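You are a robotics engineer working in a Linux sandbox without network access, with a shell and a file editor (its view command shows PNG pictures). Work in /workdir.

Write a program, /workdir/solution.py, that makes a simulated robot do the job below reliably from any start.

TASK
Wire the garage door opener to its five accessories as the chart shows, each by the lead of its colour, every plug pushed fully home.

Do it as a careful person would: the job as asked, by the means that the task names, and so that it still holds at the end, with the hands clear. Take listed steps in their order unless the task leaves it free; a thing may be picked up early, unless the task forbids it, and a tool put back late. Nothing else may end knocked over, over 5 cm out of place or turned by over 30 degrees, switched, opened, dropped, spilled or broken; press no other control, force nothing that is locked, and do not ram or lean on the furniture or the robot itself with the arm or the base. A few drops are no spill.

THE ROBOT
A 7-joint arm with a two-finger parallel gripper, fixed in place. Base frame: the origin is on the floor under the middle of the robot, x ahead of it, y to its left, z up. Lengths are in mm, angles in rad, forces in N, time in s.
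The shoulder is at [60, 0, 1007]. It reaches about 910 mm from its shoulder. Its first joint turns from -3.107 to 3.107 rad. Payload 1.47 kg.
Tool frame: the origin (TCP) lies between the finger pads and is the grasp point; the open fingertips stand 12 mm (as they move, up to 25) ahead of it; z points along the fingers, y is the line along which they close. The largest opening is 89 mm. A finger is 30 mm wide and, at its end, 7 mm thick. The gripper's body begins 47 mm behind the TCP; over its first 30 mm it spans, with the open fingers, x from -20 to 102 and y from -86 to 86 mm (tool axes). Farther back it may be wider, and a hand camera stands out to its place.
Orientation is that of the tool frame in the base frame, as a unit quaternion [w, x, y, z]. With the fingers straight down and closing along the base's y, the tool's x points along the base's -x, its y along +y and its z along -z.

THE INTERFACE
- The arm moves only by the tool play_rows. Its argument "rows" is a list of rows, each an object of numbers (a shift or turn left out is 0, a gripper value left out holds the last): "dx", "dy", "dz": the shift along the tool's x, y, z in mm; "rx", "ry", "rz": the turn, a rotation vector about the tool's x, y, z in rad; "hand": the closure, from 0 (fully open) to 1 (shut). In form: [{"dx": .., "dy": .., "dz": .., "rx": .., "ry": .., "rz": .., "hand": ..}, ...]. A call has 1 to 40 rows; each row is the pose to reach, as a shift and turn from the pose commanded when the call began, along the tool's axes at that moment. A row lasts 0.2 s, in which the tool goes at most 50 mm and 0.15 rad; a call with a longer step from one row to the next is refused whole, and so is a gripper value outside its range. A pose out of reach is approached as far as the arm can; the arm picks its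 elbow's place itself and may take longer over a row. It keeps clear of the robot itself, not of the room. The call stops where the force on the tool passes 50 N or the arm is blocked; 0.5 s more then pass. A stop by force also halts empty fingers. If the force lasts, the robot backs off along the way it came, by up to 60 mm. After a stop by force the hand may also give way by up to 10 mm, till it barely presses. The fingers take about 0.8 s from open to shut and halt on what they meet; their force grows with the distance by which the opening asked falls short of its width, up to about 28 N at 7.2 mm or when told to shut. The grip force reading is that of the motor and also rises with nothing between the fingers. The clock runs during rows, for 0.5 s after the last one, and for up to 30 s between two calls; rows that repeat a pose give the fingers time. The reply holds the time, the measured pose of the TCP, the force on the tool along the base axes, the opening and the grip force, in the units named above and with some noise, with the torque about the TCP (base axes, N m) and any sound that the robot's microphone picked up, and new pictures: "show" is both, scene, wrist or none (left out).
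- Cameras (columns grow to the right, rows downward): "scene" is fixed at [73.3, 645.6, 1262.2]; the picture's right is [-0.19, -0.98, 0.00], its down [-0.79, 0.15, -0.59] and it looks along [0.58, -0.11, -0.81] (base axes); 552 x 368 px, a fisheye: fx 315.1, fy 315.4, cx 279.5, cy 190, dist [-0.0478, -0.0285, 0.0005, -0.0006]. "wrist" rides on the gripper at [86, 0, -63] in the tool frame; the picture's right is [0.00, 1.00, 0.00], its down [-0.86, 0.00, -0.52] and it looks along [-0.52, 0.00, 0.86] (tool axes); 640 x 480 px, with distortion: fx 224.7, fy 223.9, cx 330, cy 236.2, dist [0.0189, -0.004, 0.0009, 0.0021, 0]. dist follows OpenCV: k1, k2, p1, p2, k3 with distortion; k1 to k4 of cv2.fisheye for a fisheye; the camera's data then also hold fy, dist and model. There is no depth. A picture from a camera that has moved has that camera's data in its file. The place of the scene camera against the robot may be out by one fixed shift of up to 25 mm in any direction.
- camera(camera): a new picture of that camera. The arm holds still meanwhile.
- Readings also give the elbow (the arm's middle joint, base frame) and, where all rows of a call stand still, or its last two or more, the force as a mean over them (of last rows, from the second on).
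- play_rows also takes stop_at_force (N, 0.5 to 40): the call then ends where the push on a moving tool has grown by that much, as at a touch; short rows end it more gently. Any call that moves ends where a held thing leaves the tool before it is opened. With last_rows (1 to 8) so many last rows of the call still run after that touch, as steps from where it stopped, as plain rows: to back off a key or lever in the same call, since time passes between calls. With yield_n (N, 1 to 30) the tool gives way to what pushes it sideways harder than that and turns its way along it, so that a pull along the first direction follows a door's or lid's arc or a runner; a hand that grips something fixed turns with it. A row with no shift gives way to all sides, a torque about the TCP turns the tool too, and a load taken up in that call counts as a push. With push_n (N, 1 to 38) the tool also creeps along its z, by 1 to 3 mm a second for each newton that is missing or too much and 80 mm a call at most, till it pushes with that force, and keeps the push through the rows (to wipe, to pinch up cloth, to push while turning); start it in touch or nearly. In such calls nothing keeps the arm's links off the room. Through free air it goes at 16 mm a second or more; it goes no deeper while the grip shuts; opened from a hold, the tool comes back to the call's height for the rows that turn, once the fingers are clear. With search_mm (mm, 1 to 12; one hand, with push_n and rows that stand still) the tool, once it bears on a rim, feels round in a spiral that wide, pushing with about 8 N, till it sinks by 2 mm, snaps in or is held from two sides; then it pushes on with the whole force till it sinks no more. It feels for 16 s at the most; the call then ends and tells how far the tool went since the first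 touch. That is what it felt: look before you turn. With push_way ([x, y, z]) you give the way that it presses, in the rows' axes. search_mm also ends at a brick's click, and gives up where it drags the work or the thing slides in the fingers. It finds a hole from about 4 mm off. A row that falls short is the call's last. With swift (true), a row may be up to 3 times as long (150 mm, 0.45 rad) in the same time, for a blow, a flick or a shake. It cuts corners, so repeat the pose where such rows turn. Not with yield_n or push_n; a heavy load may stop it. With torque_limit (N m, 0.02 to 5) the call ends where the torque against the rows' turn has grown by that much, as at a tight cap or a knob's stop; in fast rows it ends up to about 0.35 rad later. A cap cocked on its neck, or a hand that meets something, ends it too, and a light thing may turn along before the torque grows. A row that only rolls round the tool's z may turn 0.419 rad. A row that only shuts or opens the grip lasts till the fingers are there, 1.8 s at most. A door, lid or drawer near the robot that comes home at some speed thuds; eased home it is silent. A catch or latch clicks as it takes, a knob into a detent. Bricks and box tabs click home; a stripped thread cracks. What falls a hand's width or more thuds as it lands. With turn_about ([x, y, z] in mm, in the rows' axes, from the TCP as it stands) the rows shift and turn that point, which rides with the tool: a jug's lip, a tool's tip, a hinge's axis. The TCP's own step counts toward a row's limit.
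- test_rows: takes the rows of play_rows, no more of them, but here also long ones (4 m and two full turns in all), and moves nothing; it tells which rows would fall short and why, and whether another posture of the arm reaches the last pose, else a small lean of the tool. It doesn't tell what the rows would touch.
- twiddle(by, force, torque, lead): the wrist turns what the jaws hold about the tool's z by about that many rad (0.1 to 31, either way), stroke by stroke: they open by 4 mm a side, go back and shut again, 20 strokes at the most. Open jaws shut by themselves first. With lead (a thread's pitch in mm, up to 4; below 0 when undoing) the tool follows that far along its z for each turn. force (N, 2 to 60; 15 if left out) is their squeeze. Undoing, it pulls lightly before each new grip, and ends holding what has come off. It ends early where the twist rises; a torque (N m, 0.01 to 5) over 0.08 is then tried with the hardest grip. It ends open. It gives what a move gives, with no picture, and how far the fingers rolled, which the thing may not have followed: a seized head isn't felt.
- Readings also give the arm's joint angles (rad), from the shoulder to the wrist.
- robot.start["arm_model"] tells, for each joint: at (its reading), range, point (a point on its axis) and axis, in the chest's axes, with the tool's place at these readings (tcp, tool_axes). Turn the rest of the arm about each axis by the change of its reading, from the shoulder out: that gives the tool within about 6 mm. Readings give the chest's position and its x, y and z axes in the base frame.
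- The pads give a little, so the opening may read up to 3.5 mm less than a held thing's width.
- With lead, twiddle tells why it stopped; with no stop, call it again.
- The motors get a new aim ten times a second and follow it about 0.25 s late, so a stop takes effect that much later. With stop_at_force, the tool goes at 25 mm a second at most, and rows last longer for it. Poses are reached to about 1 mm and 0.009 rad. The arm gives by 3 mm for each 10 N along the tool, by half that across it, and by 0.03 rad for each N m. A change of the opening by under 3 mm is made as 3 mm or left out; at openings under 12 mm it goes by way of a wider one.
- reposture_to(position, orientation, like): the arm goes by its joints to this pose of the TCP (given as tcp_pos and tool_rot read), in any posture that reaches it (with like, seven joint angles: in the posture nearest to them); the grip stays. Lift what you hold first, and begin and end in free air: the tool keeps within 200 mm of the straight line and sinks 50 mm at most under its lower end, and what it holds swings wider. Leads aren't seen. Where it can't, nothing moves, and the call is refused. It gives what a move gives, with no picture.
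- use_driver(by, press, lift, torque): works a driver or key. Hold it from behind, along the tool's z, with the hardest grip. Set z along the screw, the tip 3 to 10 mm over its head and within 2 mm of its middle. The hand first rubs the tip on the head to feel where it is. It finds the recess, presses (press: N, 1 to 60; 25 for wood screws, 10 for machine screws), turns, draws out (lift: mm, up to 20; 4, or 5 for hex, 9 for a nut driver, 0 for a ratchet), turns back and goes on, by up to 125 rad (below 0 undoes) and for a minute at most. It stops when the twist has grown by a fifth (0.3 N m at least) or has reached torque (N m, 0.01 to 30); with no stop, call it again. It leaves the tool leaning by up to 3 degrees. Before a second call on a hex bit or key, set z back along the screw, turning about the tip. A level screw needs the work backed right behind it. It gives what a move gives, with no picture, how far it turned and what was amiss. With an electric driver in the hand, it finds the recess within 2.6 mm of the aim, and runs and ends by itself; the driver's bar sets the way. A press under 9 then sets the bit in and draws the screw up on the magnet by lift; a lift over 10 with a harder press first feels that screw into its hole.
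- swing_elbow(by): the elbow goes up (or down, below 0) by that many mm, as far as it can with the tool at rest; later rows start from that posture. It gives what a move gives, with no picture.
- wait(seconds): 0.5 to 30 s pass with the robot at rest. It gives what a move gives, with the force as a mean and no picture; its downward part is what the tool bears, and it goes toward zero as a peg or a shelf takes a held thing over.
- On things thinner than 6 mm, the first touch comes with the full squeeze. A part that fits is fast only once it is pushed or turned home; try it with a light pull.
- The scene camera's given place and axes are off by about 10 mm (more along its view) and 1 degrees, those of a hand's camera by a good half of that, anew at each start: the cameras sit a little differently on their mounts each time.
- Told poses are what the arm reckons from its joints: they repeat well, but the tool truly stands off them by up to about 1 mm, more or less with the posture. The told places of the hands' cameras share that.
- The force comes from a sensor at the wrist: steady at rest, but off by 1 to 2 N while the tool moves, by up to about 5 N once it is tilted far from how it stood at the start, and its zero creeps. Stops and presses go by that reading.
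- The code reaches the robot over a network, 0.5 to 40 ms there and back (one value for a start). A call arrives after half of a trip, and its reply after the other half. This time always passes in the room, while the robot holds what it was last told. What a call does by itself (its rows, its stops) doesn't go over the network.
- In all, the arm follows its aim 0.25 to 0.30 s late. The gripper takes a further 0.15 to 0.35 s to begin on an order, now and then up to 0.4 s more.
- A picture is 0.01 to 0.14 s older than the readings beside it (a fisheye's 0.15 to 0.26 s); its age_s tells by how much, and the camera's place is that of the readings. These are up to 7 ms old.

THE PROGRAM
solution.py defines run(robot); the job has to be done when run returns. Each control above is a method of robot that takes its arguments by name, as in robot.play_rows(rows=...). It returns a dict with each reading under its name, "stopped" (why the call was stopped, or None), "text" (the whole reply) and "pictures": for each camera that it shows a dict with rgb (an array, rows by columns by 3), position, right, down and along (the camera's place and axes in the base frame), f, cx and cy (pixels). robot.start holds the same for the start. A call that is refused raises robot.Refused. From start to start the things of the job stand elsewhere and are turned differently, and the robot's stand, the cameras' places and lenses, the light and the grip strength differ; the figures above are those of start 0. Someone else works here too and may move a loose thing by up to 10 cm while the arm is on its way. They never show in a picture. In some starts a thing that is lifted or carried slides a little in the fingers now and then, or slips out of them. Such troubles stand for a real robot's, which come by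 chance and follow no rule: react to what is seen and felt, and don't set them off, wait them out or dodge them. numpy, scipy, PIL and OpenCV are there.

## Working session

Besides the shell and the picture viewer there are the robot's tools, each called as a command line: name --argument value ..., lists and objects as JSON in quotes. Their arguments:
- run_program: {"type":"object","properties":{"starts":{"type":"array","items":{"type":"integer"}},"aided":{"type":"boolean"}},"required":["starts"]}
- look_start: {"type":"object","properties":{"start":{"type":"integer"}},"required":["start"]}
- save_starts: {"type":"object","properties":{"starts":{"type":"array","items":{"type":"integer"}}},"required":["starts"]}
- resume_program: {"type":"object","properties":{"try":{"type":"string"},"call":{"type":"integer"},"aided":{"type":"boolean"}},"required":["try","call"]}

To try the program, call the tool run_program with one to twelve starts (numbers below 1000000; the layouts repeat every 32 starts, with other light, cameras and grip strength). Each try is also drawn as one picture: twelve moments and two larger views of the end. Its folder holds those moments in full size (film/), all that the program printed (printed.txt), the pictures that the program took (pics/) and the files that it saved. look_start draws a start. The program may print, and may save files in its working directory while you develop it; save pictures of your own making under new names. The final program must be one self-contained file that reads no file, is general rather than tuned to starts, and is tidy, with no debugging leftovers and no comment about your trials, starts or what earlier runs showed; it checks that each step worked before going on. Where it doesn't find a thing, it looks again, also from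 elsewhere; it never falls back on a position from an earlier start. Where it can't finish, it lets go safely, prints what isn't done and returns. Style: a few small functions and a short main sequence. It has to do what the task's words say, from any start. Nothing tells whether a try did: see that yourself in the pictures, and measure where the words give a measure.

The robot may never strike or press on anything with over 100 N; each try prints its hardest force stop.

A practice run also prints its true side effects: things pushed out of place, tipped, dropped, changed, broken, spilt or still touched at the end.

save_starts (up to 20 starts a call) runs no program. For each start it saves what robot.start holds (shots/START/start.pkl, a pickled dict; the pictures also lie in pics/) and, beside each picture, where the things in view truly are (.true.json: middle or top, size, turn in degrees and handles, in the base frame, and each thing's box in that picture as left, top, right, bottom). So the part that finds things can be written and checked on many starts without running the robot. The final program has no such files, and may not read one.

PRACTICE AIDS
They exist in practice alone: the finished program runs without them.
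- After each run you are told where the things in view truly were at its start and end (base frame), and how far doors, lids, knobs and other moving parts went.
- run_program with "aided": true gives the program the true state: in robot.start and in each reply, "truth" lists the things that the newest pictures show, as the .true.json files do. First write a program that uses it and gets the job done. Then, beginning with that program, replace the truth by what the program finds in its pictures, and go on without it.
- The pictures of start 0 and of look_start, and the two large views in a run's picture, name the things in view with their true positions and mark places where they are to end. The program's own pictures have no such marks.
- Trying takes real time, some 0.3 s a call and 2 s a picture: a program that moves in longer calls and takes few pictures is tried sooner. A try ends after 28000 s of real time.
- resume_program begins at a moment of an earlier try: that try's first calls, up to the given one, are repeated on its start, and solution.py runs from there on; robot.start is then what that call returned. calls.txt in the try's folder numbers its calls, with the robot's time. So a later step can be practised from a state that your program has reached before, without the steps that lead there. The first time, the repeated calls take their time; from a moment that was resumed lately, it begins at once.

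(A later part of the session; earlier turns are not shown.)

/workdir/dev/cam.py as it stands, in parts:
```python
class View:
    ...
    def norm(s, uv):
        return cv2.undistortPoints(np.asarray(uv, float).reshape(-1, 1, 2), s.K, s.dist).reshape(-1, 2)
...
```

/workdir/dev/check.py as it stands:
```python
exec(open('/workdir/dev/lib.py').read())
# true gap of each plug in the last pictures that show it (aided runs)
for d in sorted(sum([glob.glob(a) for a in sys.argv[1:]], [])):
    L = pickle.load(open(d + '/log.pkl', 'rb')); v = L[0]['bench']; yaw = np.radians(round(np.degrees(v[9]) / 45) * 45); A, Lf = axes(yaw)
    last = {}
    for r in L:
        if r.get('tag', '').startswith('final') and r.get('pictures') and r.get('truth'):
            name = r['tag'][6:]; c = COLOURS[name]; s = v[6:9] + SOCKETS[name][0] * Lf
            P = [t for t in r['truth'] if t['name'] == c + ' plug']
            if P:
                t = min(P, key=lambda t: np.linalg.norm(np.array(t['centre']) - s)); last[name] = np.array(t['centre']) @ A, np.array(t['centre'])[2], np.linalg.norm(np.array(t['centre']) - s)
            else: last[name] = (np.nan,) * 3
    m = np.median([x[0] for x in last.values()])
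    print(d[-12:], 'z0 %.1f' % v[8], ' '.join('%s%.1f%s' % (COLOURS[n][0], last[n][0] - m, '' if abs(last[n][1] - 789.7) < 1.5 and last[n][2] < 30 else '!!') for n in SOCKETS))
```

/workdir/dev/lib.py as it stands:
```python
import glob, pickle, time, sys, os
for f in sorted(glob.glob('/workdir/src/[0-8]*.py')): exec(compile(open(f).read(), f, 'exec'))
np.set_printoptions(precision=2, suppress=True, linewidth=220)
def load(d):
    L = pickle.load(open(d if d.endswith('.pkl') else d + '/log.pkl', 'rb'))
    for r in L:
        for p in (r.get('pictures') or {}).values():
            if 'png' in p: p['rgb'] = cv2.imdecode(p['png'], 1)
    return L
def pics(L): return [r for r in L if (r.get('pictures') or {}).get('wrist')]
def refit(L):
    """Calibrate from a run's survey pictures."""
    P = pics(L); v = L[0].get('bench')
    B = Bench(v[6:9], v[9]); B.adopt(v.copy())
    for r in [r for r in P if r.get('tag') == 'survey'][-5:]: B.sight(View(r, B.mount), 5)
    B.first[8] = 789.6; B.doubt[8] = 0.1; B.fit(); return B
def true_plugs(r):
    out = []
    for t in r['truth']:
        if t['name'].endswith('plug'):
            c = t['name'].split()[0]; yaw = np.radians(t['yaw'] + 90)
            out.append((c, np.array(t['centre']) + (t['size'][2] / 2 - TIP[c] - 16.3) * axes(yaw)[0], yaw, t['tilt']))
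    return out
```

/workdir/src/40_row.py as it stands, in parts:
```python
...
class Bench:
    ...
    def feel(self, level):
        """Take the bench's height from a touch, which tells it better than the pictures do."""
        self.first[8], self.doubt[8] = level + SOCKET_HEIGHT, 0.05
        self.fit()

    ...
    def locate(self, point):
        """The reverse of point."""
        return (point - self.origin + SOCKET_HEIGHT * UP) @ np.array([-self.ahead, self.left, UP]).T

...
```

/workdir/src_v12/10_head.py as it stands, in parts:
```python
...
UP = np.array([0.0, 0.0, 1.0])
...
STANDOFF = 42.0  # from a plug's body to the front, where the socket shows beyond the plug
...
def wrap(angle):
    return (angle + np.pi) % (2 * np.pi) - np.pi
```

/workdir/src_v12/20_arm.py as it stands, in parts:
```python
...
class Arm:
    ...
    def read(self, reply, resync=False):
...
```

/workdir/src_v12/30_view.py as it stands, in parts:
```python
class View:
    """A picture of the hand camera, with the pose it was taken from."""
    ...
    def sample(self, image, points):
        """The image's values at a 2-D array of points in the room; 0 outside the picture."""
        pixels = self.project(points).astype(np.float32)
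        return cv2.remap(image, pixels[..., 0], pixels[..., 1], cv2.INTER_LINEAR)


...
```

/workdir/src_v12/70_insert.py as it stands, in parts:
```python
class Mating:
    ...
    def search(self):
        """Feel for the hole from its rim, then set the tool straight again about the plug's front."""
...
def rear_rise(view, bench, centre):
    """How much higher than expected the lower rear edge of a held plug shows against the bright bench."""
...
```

```bash
cd /workdir && python3 dev/check.py 'runs/016*'; python3 dev/sum.py 'runs/016_start147' | cut -c1-420 | grep -v '^hook'; grep -h -A0 'fel\|feel' runs/016*/dbg.txt | grep '==' | cut -c1-60 | paste - - - | cut -c1-160
```

```text
016_start130 z0 791.0 y0.0 b0.0 w0.0 r-2.1 g0.0 y0.7 w0.0 b0.0 r-2.1 g0.7
016_start131 z0 790.2 y1.0 b0.0 w0.0 r-1.0 g1.0 y1.0 w0.0 b0.0 r-2.0 g1.0
016_start132 z0 789.6 y0.0 b-0.7 w0.0 r-2.1 g0.0 y0.0 w0.0 b-0.7 r-1.4 g0.7
016_start135 z0 787.8 y1.0 b0.0 w0.0 r-1.0 g1.0 y1.0 w0.0 b0.0 r-1.0 g1.0
016_start136 z0 791.8 y0.5 b-0.5 w-0.5 r-1.5 g0.5 y0.5 w0.5 b-0.5 r-2.5 g0.5
016_start137 z0 787.2 y0.7 b-0.7 w0.0 r-2.1 g0.7 y0.0 w-1.4 b0.0 r-1.4 g0.7
016_start141 z0 790.5 y0.5 b-0.5 w0.5 r-1.5 g0.5 y0.5 w-0.5 b-0.5 r-1.5 g0.5
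016_start146 z0 790.2 y0.0 b0.0 w0.0 r-2.1 g0.7 y0.7 w0.0 b0.0 r-1.4 g0.7
016_start147 z0 789.7 y0.0 b0.0 w-0.7 r-7.8!! g0.7 y0.0 w-0.7 b0.0 r-2.1 g0.0
016_start148 z0 788.7 y1.0 b0.0 w0.0 r-1.0 g1.0 y1.0 w0.0 b0.0 r-1.0 g1.0
016_start149 z0 787.9 y0.0 b0.0 w0.0 r-2.1 g0.7 y0.7 w-0.7 b0.0 r-2.1 g0.0
016_start150 z0 789.9 y0.7 b0.7 w0.0 r-2.1 g0.0 y0.7 w0.0 b-0.7 r-2.1 g0.7
##### runs/016_start147
feel 739.71 200 40 0
feel 740.81 200.03 39.98 -1.1 
felt 740.81
green beam receiver #46  66,-378,-24,0.97, 47,-330,-21,0.97 | T1.3,0.,-0.7,0,90 | rise 2.35 | p8.8:3,1,-2 | max9 OK | g2.4
green beam receiver #73  47,-331,-12,0.97
red backup battery #75  146,-131,-5,0.84,143,-80,-3,0.97 | FLIP | cl64 e10,-0:12 s1.00 | touch 2.61 | T-0.6,0.2,-0.6,0,90 | p4.4:10,-0,-2 | max11 OK | g0.5
red backup battery #107 140,-88,70,0.97
white wall control #109  91,150,-18,0.98,106,98,-17,0.89 | nohole | T-2.3,-0.1,-0.5,0,90 | p5.8:5,2,-1 | max17 OK | g-0.8
white wall control #142 103,99,-32,0.93
blue port 2 #146  67,-30,-1,0.85, 64,-83,5,0.89 | nohole | T1.1,-0.6,-1.8,0,96 | p7.5:12,2,-2 | max15 OK | g1.5
blue port 2 #176  60,-95,0,0.93 | park at [90. -3.] | laid
blue port 2 #194 86,-6,8,0.91
green beam receiver #198  46,-332,-12,0.89
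red port 4 #200 176,-16,108,0.99 | FLIP | cl320 e20,0:12 s1.00 | T-13.1,-0.,-1.2,0,89 | rise 7.10 | levelled 18.31 False | p1.4:0,0,-0 | p-3.4:23,0,-2 | c5 | p-4.4:0,0,0 | pressed -4.40
white wall control #255 104,99,-32,0.92
blue entry keypad #259  76,-18,-9,0.94 | FLIP | nohole | T0.5,0.5,-0.9,0,90 | p7.3:8,-0,-2 | max15 OK | g1.3
yellow beam sender #294 125,290,14,0.97,114,236,3,0.99 | T-0.7,0.2,-1.1,1,90 | rise 2.85 | levelled 7.35 False | p10.1:11,5,-2 | SEARCH 7.13[-21.1 -0.6 -0.3] | max19 OK | g0.5
yellow beam sender #342 102,234,-24,0.81
white port 3 #344 104,100,-32,0.93 | nohole | T-1.3,0.3,-0.5,0,90 | p7.4:4,0,-1 | max12 OK | g0.7
yellow port 1 #374 100,236,-24,0.98 | T0.2,0.2,-0.8,0,93 | p8.7:4,1,-0 | max14 OK | g0.8
green port 5 #405  47,-331,-13,0.94 | FLIP | T0.5,-0.2,-1.5,0,90 | p8.7:3,-0,-1 | max11 OK | g1.4
final False | port 4 0.99 13.19 -2.78 | p-4.7:0,0,-0 | pressed -4.72 | port 4 0.99 13.07 -3.39
final False | port 4 0.99 12.68 -3.2 | p-4.5:0,-0,-0 | pressed -4.53 | port 4 1.00 13.43 -3.29
final False | port 4 1.00 13.75 -3.32 | p-4.8:0,-0,0 | pressed -4.76 | port 4 0.99 13.39 -3.71 | wall control 0.83 2.91 -0.73
== feel 740.99 [180.  40.   0.]	== feel 740.39 [179.99  40.01   0.6 ]	== felt 740.64
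== feel 740.15 [180.  80.   0.]	== feel 740.54 [180.01  80.    -0.39]	== felt 740.50
== feel 739.59 [160. -80.   0.]	== feel 741.09 [159.97 -79.96  -1.51]	== felt 741.09
== feel 737.77 [100.  40.   0.]	== feel 740.49 [100.05  40.07  -2.71]	== felt 740.19
== feel 741.80 [200. -80.   0.]	== feel 740.42 [200.05 -80.03   1.39]	== felt 740.62
== feel 737.17 [120. -40.   0.]	== feel 740.15 [120.01 -39.89  -2.99]	== felt 740.25
== feel 740.48 [160. -80.   0.]	== feel 740.67 [160.   -80.    -0.19]	== felt 740.57
== feel 740.22 [ 180. -120.    0.]	== feel 740.71 [ 179.98 -119.99   -0.49]	== felt 740.38
== feel 739.71 [200.  40.   0.]	== feel 740.81 [200.03  39.98  -1.1 ]	== felt 740.81
== feel 738.72 [100. 160.   0.]	== feel 741.59 [100.18 160.16  -2.87]	== felt 741.59
== feel 737.94 [80. 40.  0.]	== feel 739.96 [80.06 40.08 -2.01]	== felt 740.06
== feel 739.93 [160. -40.   0.]	== feel 741.17 [159.97 -39.95  -1.24]	== felt 741.27
```

```bash
cd /workdir && python3 dev/sum.py 'runs/016*' -bad | grep -v 'hook .* None' | grep -v ',None' | grep -v '^feel' | grep -v -E 'SEARCH [0-9.]+\[[-0-9. ]+\] \| (max[0-9]+ )?OK \| g[-0-9.]+$' | cut -c1-300 | head -60
```

```text
##### runs/016_start130
yellow beam sender #252 155,330,1,0.99,152,281,-8,1.0 | park at [150. 230.] | cl168 e-60,0:4 s1.00 | touch 1.79 | w 0.00
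##### runs/016_start131
blue port 2 #190 128,-7,-44,0.98 | REFUSED reposture_to it found no way there; nothing moved
final False | wall control 0.81 2.69 -0.21
##### runs/016_start132
final False | wall control 0.80 2.68 -0.27
##### runs/016_start135
blue port 2 #211  80,-54,-22,0.97 | park at [90. -3.] | laid | REFUSED reposture_to it found no way there; nothing moved
##### runs/016_start136
final False | wall control 0.87 3.57 -0.2 | p-0.6:41,2,-3 | pressed -0.61
##### runs/016_start137
##### runs/016_start141
final False | wall control 0.84 2.84 -0.45
##### runs/016_start146
##### runs/016_start147
red port 4 #200 176,-16,108,0.99 | FLIP | cl320 e20,0:12 s1.00 | T-13.1,-0.,-1.2,0,89 | rise 7.10 | levelled 18.31 False | p1.4:0,0,-0 | p-3.4:23,0,-2 | c5 | p-4.4:0,0,0 | pressed -4.40
final False | port 4 0.99 13.19 -2.78 | p-4.7:0,0,-0 | pressed -4.72 | port 4 0.99 13.07 -3.39
final False | port 4 0.99 12.68 -3.2 | p-4.5:0,-0,-0 | pressed -4.53 | port 4 1.00 13.43 -3.29
final False | port 4 1.00 13.75 -3.32 | p-4.8:0,-0,0 | pressed -4.76 | port 4 0.99 13.39 -3.71 | wall control 0.83 2.91 -0.73
##### runs/016_start148
##### runs/016_start149
final False | port 3 0.72 2.75 0.11
##### runs/016_start150
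red backup battery #82  103,-232,-11,1.0, 95,-182,-9,0.99 | FLIP | T0.1,-1.7,-1.2,0,90 | p7.0:13,1,-2 | SEARCH 6.03[-20.0 -0.9 1.0] | c5 | max13 OK | g1.8
```

```bash
cd /workdir && python3 dev/sheet.py 1.0 3 016/147:200-256 '016/147:final port 4'; grep -A22 'red port 4 call 200' runs/016_start147/dbg.txt | cut -c1-240; python3 - <<'EOF'
exec(open('/workdir/dev/lib.py').read())
L=load('/workdir/runs/016_start147'); B=refit(L)
for r in pics(L):
    if 200<=r.get('call',0)<=256 or r.get('tag')=='final port 4':
        print(r['call'],r['tag'],[(B.locate(c).round(1),round(np.degrees(wrap(y-B.yaw))),t) for k,c,y,t in true_plugs(r) if k=='red' and B.locate(c)[1]>-200], B.locate(np.array(r['tcp_pos'])).round(1))
EOF
```

```text
== red port 4 call 200 [(array([176., -16.]), 108, 0.99)]
  way 0.26 -0.00 [ 1.08  0.53 -0.27  1.67 -2.7  -1.06 -2.06]
  clutter 320.00 entry 20.00 0.00 12.00 score 1.00
  touched 740.76 -0.05
  width 14.80 27.90
  hole [-0.   -0.13  0.11] w 15.20 F [-0.13 -0.32 -0.24] ('true', array([-13.1,  -0. ,  -1.2]), 0, 89)
  rise 7.10
  levelled 18.31 False
  push 6.5:0,0,-0 1.4:0,0,-0 no snap
  push -1.9:4,0,-1 -2.4:7,1,-3 -2.5:12,1,-3 -2.5:11,1,-2 -2.6:17,1,-4 -2.7:16,1,-2 -2.8:19,1,-2 -3.0:23,0,-3 -3.4:23,0,-2 no snap
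  eased -3.30 [ 0.33 -0.13  2.38]
  caught 2.88 -2.41
  push 10.3:0,0,0 5.1:0,0,0 0.1:0,0,-0 -4.4:0,0,0 no snap
  pressed -4.40
  eased -2.98 [0.08 0.16 0.18]
== white wall control call 255 [(array([104.,  99.]), -32, 0.92)]
== blue entry keypad call 259 [(array([ 76., -18.]), -9, 0.94)]
  way 0.26 0.00 [ 0.65  0.65  0.7   1.58  2.45 -0.93  0.96]
  clutter 0.00 entry 0.00 0.00 0.00 score 1.00
  touched 740.70 -0.12
  width 15.20 27.70
  hole None w 14.80 F [-0.23 -0.22 -0.44] ('true', array([ 0.5,  0.5, -0.9]), 0, 90)
  rise 1.85
200 over red [(array([176.9, -14.6,   8.4]), 107, 90)] [  60.8 -165.2  221.1]
204 close red [(array([176.9, -14.6,   8.4]), 107, 90)] [172.8 -27.8 129.8]Traceback (most recent call last):
  File "<stdin>", line 5, in <module>
KeyError: 'tcp_pos'
```

View /workdir/view/a.png

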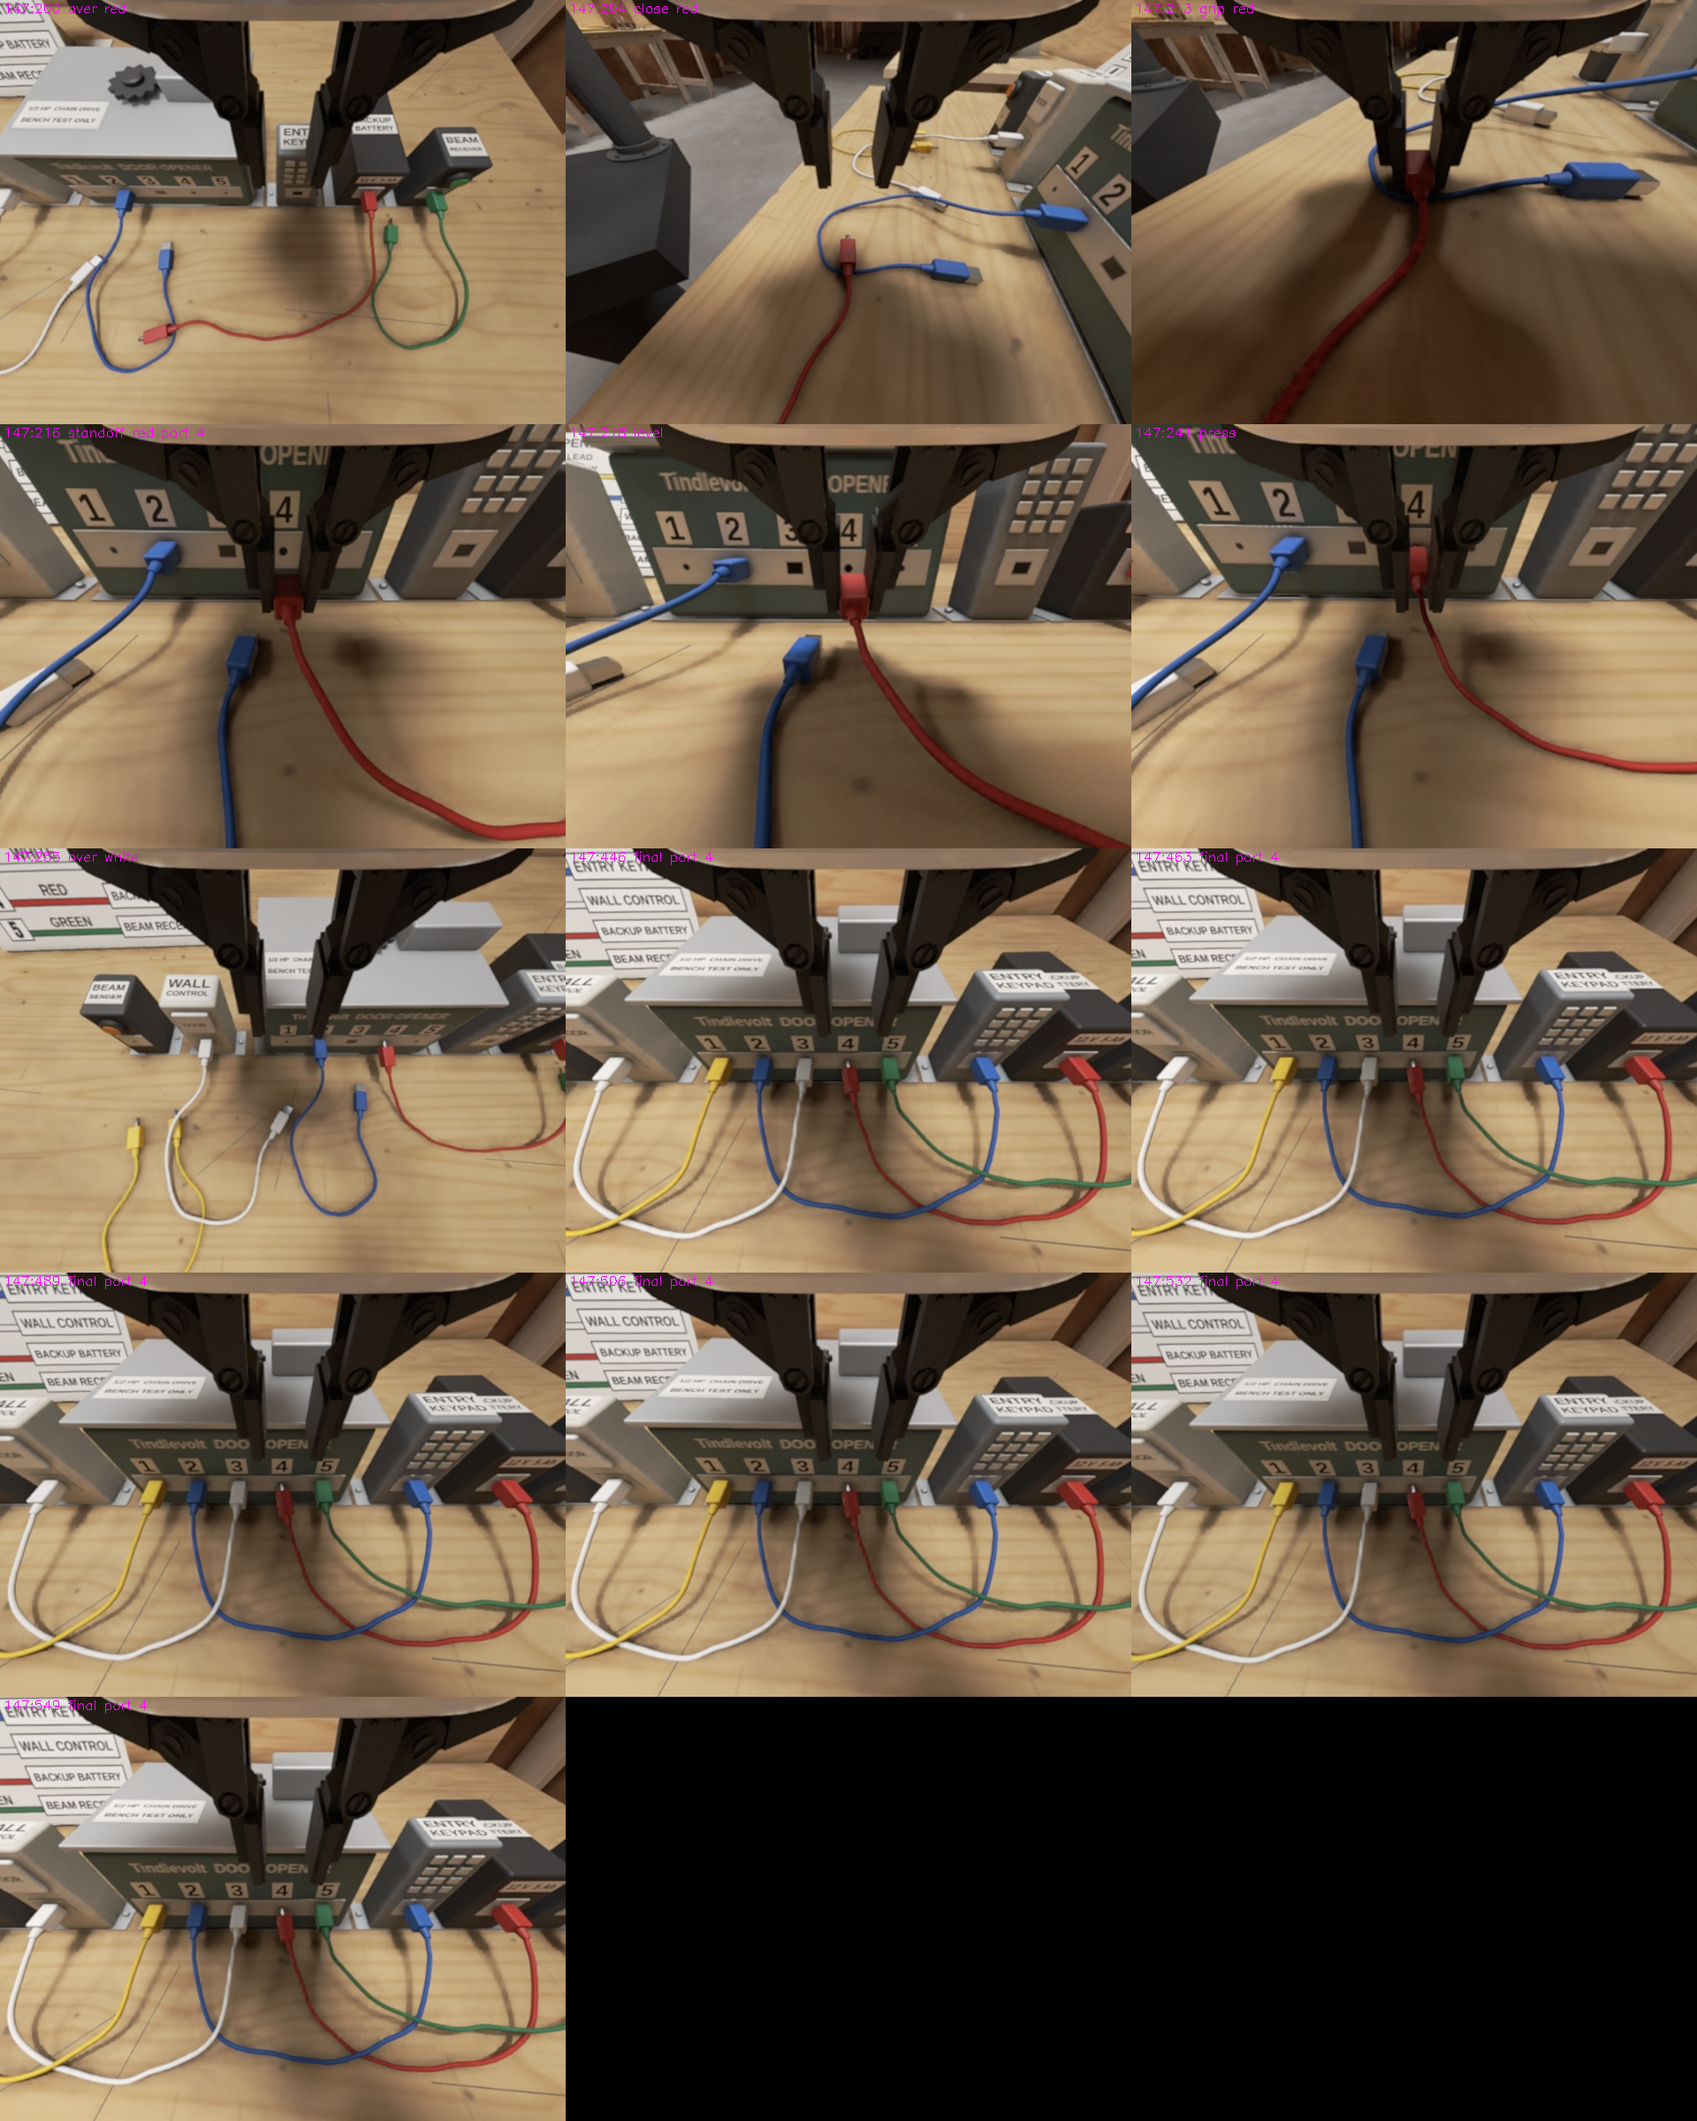

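```bash
cd /workdir && cat > dev/r1.py <<'EOF'
exec(open('/workdir/dev/lib.py').read())
# collect the strips behind held plugs at the standoff
out=[]
for d in sorted(sum([glob.glob(a) for a in sys.argv[1:]],[])):
    L=pickle.load(open(d+'/log.pkl','rb'))
    for r in L:
        if r.get('tag','').split(' ')[0] in('survey','standoff'):
            for p in (r.get('pictures') or {}).values(): p['rgb']=cv2.imdecode(p['png'],1)
    B=refit(L); B.feel(740.4)
    for r in pics(L):
        t=r.get('tag','')
        if not t.startswith('standoff') or 'tcp_pos' not in r: continue
        c=t.split()[1]; name=t.split(' ',2)[2]; v=View(r,B.mount)
        nominal=B.sockets[name]-(STANDOFF+14)*B.ahead
        nominal=nominal+((v.tcp-nominal)@B.left)*B.left
        P=[(p,y,tl) for k,p,y,tl in true_plugs(r) if k==c]
        if not P: continue
        p,y,tl=min(P,key=lambda q:np.linalg.norm(q[0]-nominal))
        if np.linalg.norm(p-nominal)>25: continue
        pts=nominal-14*B.ahead-7.5*UP+np.arange(34,-24,-0.25)[:,None,None]*UP+np.arange(14,-14.1,-0.25)[:,None]*B.left
        out.append(dict(run=d[-12:],call=r['call'],colour=c,off=np.array([B.ahead,B.left,UP])@(p-nominal),tilt=tl,rgb=v.sample(v.rgb,pts),old=rear_rise(v,B,nominal),cam=np.array([B.ahead,B.left,UP])@(v.position-nominal)))
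pickle.dump(out,open('/workdir/dev/strips.pkl','wb')); print(len(out))
EOF
python3 dev/r1.py 'runs/009*' 'runs/01[0156]*' && python3 - <<'EOF'
import pickle,numpy as np,cv2
S=pickle.load(open('/workdir/dev/strips.pkl','rb'))
odd=[s for s in S if abs(s['off'][0])>3.5 or abs(s['tilt']-90)>7]
rng=np.random.default_rng(0); sel=odd[:32]+[S[i] for i in rng.choice(len(S),48-len(odd[:32]),replace=False)]
print(len(odd))
ims=[]
for s in sel:
    im=(255*(s['rgb']/255)**0.6).astype(np.uint8)[...,::-1].copy(); y=int((34-s['old']-1.4)*4); cv2.line(im,(0,y),(20,y),(255,0,255),1); cv2.line(im,(100,136),(113,136),(0,255,0),1)
    im=cv2.copyMakeBorder(im,28,0,0,3,cv2.BORDER_CONSTANT); cv2.putText(im,'%.0f t%d r%.1f'%(s['off'][0],s['tilt'],s['old']),(0,11),0,0.4,(255,255,255),1); cv2.putText(im,s['run'][-11:].replace('_start','/')+':%d'%s['call'],(0,24),0,0.4,(255,255,255),1); ims.append(im)
cv2.imwrite('/workdir/view/a.png',np.vstack([np.hstack(ims[i:i+16]) for i in range(0,48,16)]))
EOF
```

```text
616
61
```

View /workdir/view/a.png

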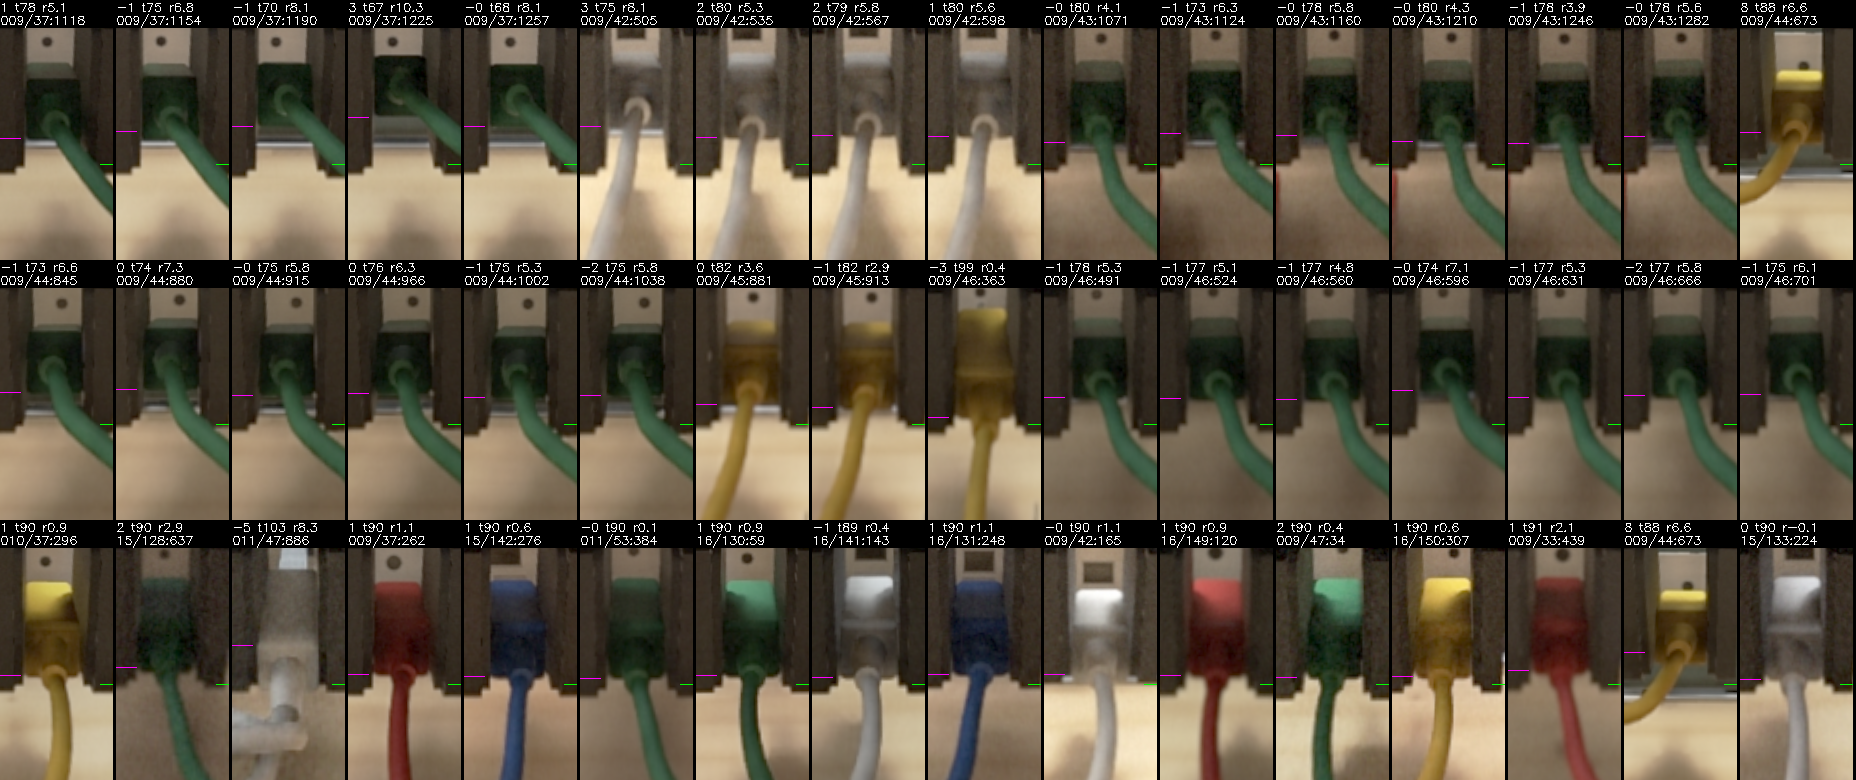

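```bash
cd /workdir && cat > dev/r2.py <<'EOF'
import pickle,numpy as np,cv2
S=pickle.load(open('/workdir/dev/strips.pkl','rb'))
rises=np.arange(34,-24,-0.25); sides=np.arange(14,-14.1,-0.25)
def new(s):
    grey=np.log(s['rgb'].mean(2)+10)
    l,r=(np.median(grey[:,(k*sides>=3.5)&(k*sides<=6)],1) for k in (1,-1))
    light=np.minimum(l,r); m=(rises<=14)&(rises>-20); x=light[m]; R=rises[m]
    ref=np.median(x[:14]); bench=np.median(x[-12:])
    bright=(x>max(ref+0.35,0.5*(ref+bench)))&(R<12)
    return R[bright.argmax()]-1.4 if bright.any() else 0.0
def show(sel,f):
    ims=[]
    for s in sel:
        im=(255*(s['rgb']/255)**0.6).astype(np.uint8)[...,::-1].copy(); y=int((34-s['old']-1.4)*4); cv2.line(im,(0,y),(20,y),(255,0,255),1); cv2.line(im,(100,136),(113,136),(0,255,0),1)
        y=int((34-f(s)-1.4)*4); cv2.line(im,(10,y),(30,y),(255,255,0),1)
        im=cv2.copyMakeBorder(im,28,0,0,3,cv2.BORDER_CONSTANT); cv2.putText(im,'%.0f t%d r%.1f %.1f'%(s['off'][0],s['tilt'],s['old'],f(s)),(0,11),0,0.36,(255,255,255),1); cv2.putText(im,s['run'][-11:].replace('_start','/')+':%d'%s['call'],(0,24),0,0.4,(255,255,255),1); ims.append(im)
    while len(ims)%16: ims.append(ims[0]*0)
    cv2.imwrite('/workdir/view/a.png',np.vstack([np.hstack(ims[i:i+16]) for i in range(0,len(ims),16)]))
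if __name__=='__main__':
    sel=sorted([s for s in S if s['off'][0]<-2.8 or s['tilt']>96],key=lambda s:s['off'][0])[:32]
    sel+=[s for s in S if abs(new(s)-s['old'])>1.5 and not any(s is t for t in sel)][:16]
    print(len(sel),sum(abs(new(s)-s['old'])>1.5 for s in S)); show(sel,new)
EOF
python3 dev/r2.py
```

```text
30 55
```

View /workdir/view/a.png

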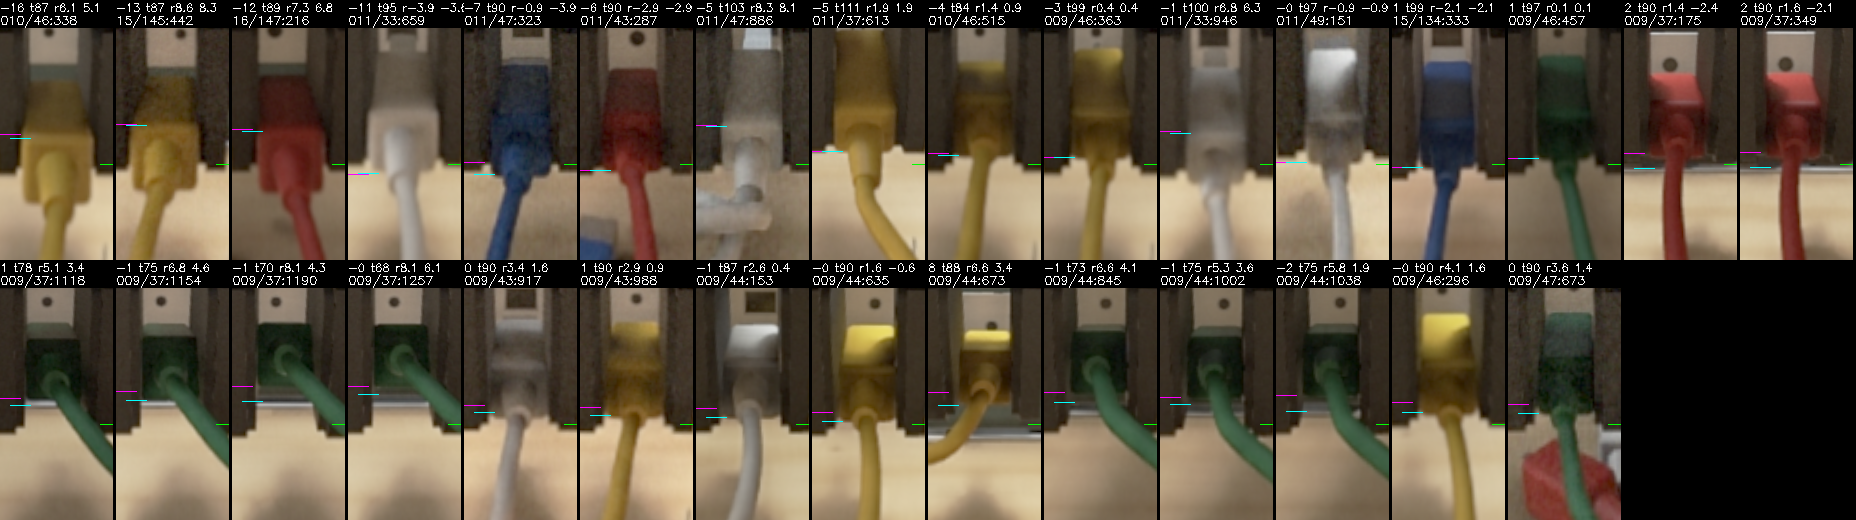

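```bash
cd /workdir && cat > dev/p1.py <<'EOF'
import glob,re,numpy as np
R=[]
for d in sorted(glob.glob('/workdir/runs/01[0156]*')):
    for blk in open(d+'/dbg.txt').read().split('== ')[1:]:
        m=re.search(r"'true', array\(\[(.*?),",blk)
        if not m: continue
        b=blk.split('searched')[0].split('eased')[0]
        P=[(float(g),int(f)) for g,f in re.findall(r'(-?\d+\.\d):(-?\d+),',b)]
        z=[g for g,f in P if f<2]
        if z: R.append((min(z),float(m[1]),blk.split()[0],d[-12:],P))
R.sort(key=lambda r:r[0])
print(len(R))
for r in R[:22]: print(r[:4],r[4][:6])
EOF
python3 dev/p1.py
```

```text
59
(-0.2, -15.9, 'yellow', '/010_start46') [(9.7, 0), (5.6, 0), (-0.2, 0), (-2.2, 8), (-2.1, 12), (-2.2, 15)]
(1.4, -13.1, 'red', '016_start147') [(6.5, 0), (1.4, 0), (-1.9, 4), (-2.4, 7), (-2.5, 12), (-2.5, 11)]
(4.2, -7.6, 'blue', '/011_start47') [(8.6, 0), (4.2, 1), (0.0, 4), (-0.8, 7), (-1.7, 10), (-2.9, 14)]
(4.5, -10.6, 'white', '/011_start33') [(9.1, 0), (4.5, 0), (0.3, 3), (0.2, 8), (0.2, 13), (0.2, 13)]
(5.1, -13.5, 'yellow', '015_start145') [(9.8, 0), (5.1, 0), (1.8, 4), (1.3, 9), (0.4, 7), (0.4, 11)]
(5.5, -4.9, 'yellow', '/011_start37') [(10.2, 0), (5.5, 0), (4.1, 6), (4.1, 13), (4.2, 10), (4.2, 15)]
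(6.5, -6.3, 'red', '/011_start43') [(6.5, 0), (3.0, 3), (1.6, 5), (0.5, 9), (-0.2, 13), (-0.9, 16)]
(8.7, -0.7, 'white', '/011_start33') [(8.7, 0), (7.4, 5), (7.4, 13), (7.3, 19)]
(9.0, -1.9, 'white', '015_start140') [(9.0, 1), (5.5, 3), (4.3, 7), (3.1, 9), (1.0, 9), (-0.7, 9)]
(9.2, -1.6, 'white', '015_start128') [(9.2, 1), (6.4, 4), (4.9, 5), (3.7, 8), (2.8, 10), (-0.6, 9)]
(9.4, -1.3, 'white', '/010_start42') [(9.4, 1), (7.1, 8), (4.5, 7), (3.9, 12), (3.3, 15), (0.7, 17)]
(9.4, -5.1, 'white', '/011_start47') [(9.4, 0), (5.6, 3), (5.7, 10), (5.6, 10), (5.7, 13), (5.7, 18)]
(9.4, -0.8, 'white', '/011_start53') [(9.4, 1), (5.5, 4), (4.8, 8), (3.9, 12), (3.7, 11), (2.8, 14)]
(9.4, -1.7, 'white', '015_start142') [(9.4, 1), (5.3, 3), (4.4, 6), (3.1, 8), (3.0, 7), (1.9, 9)]
(9.4, -2.9, 'white', '015_start154') [(9.4, 0), (6.1, 4), (4.4, 6), (3.5, 9), (3.5, 9), (2.6, 10)]
(9.4, -1.2, 'white', '016_start149') [(9.4, 1), (5.4, 5), (4.8, 8), (3.4, 10), (3.5, 12), (0.7, 11)]
(9.5, -1.8, 'white', '/010_start44') [(9.5, 0), (5.7, 3), (4.4, 6), (3.2, 8), (0.8, 9), (-1.2, 10)]
(9.5, -2.4, 'white', '/011_start51') [(9.5, 1), (6.1, 4), (4.6, 6), (3.7, 8), (3.0, 10), (2.9, 10)]
(9.5, -2.7, 'white', '/011_start51') [(9.5, 1), (5.4, 3), (4.1, 5), (3.2, 8), (1.1, 9), (0.9, 8)]
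(9.5, -0.8, 'white', '/011_start53') [(9.5, 1), (5.5, 4), (5.0, 7), (4.2, 10), (4.2, 10), (2.9, 11)]
(9.5, -2.4, 'white', '015_start144') [(9.5, 1), (5.3, 5), (4.6, 8), (3.8, 12), (3.7, 10), (3.7, 14)]
(9.6, -2.8, 'white', '/011_start50') [(9.6, 0), (6.3, 5), (4.2, 4), (3.6, 7), (2.3, 12), (2.3, 10)]
```

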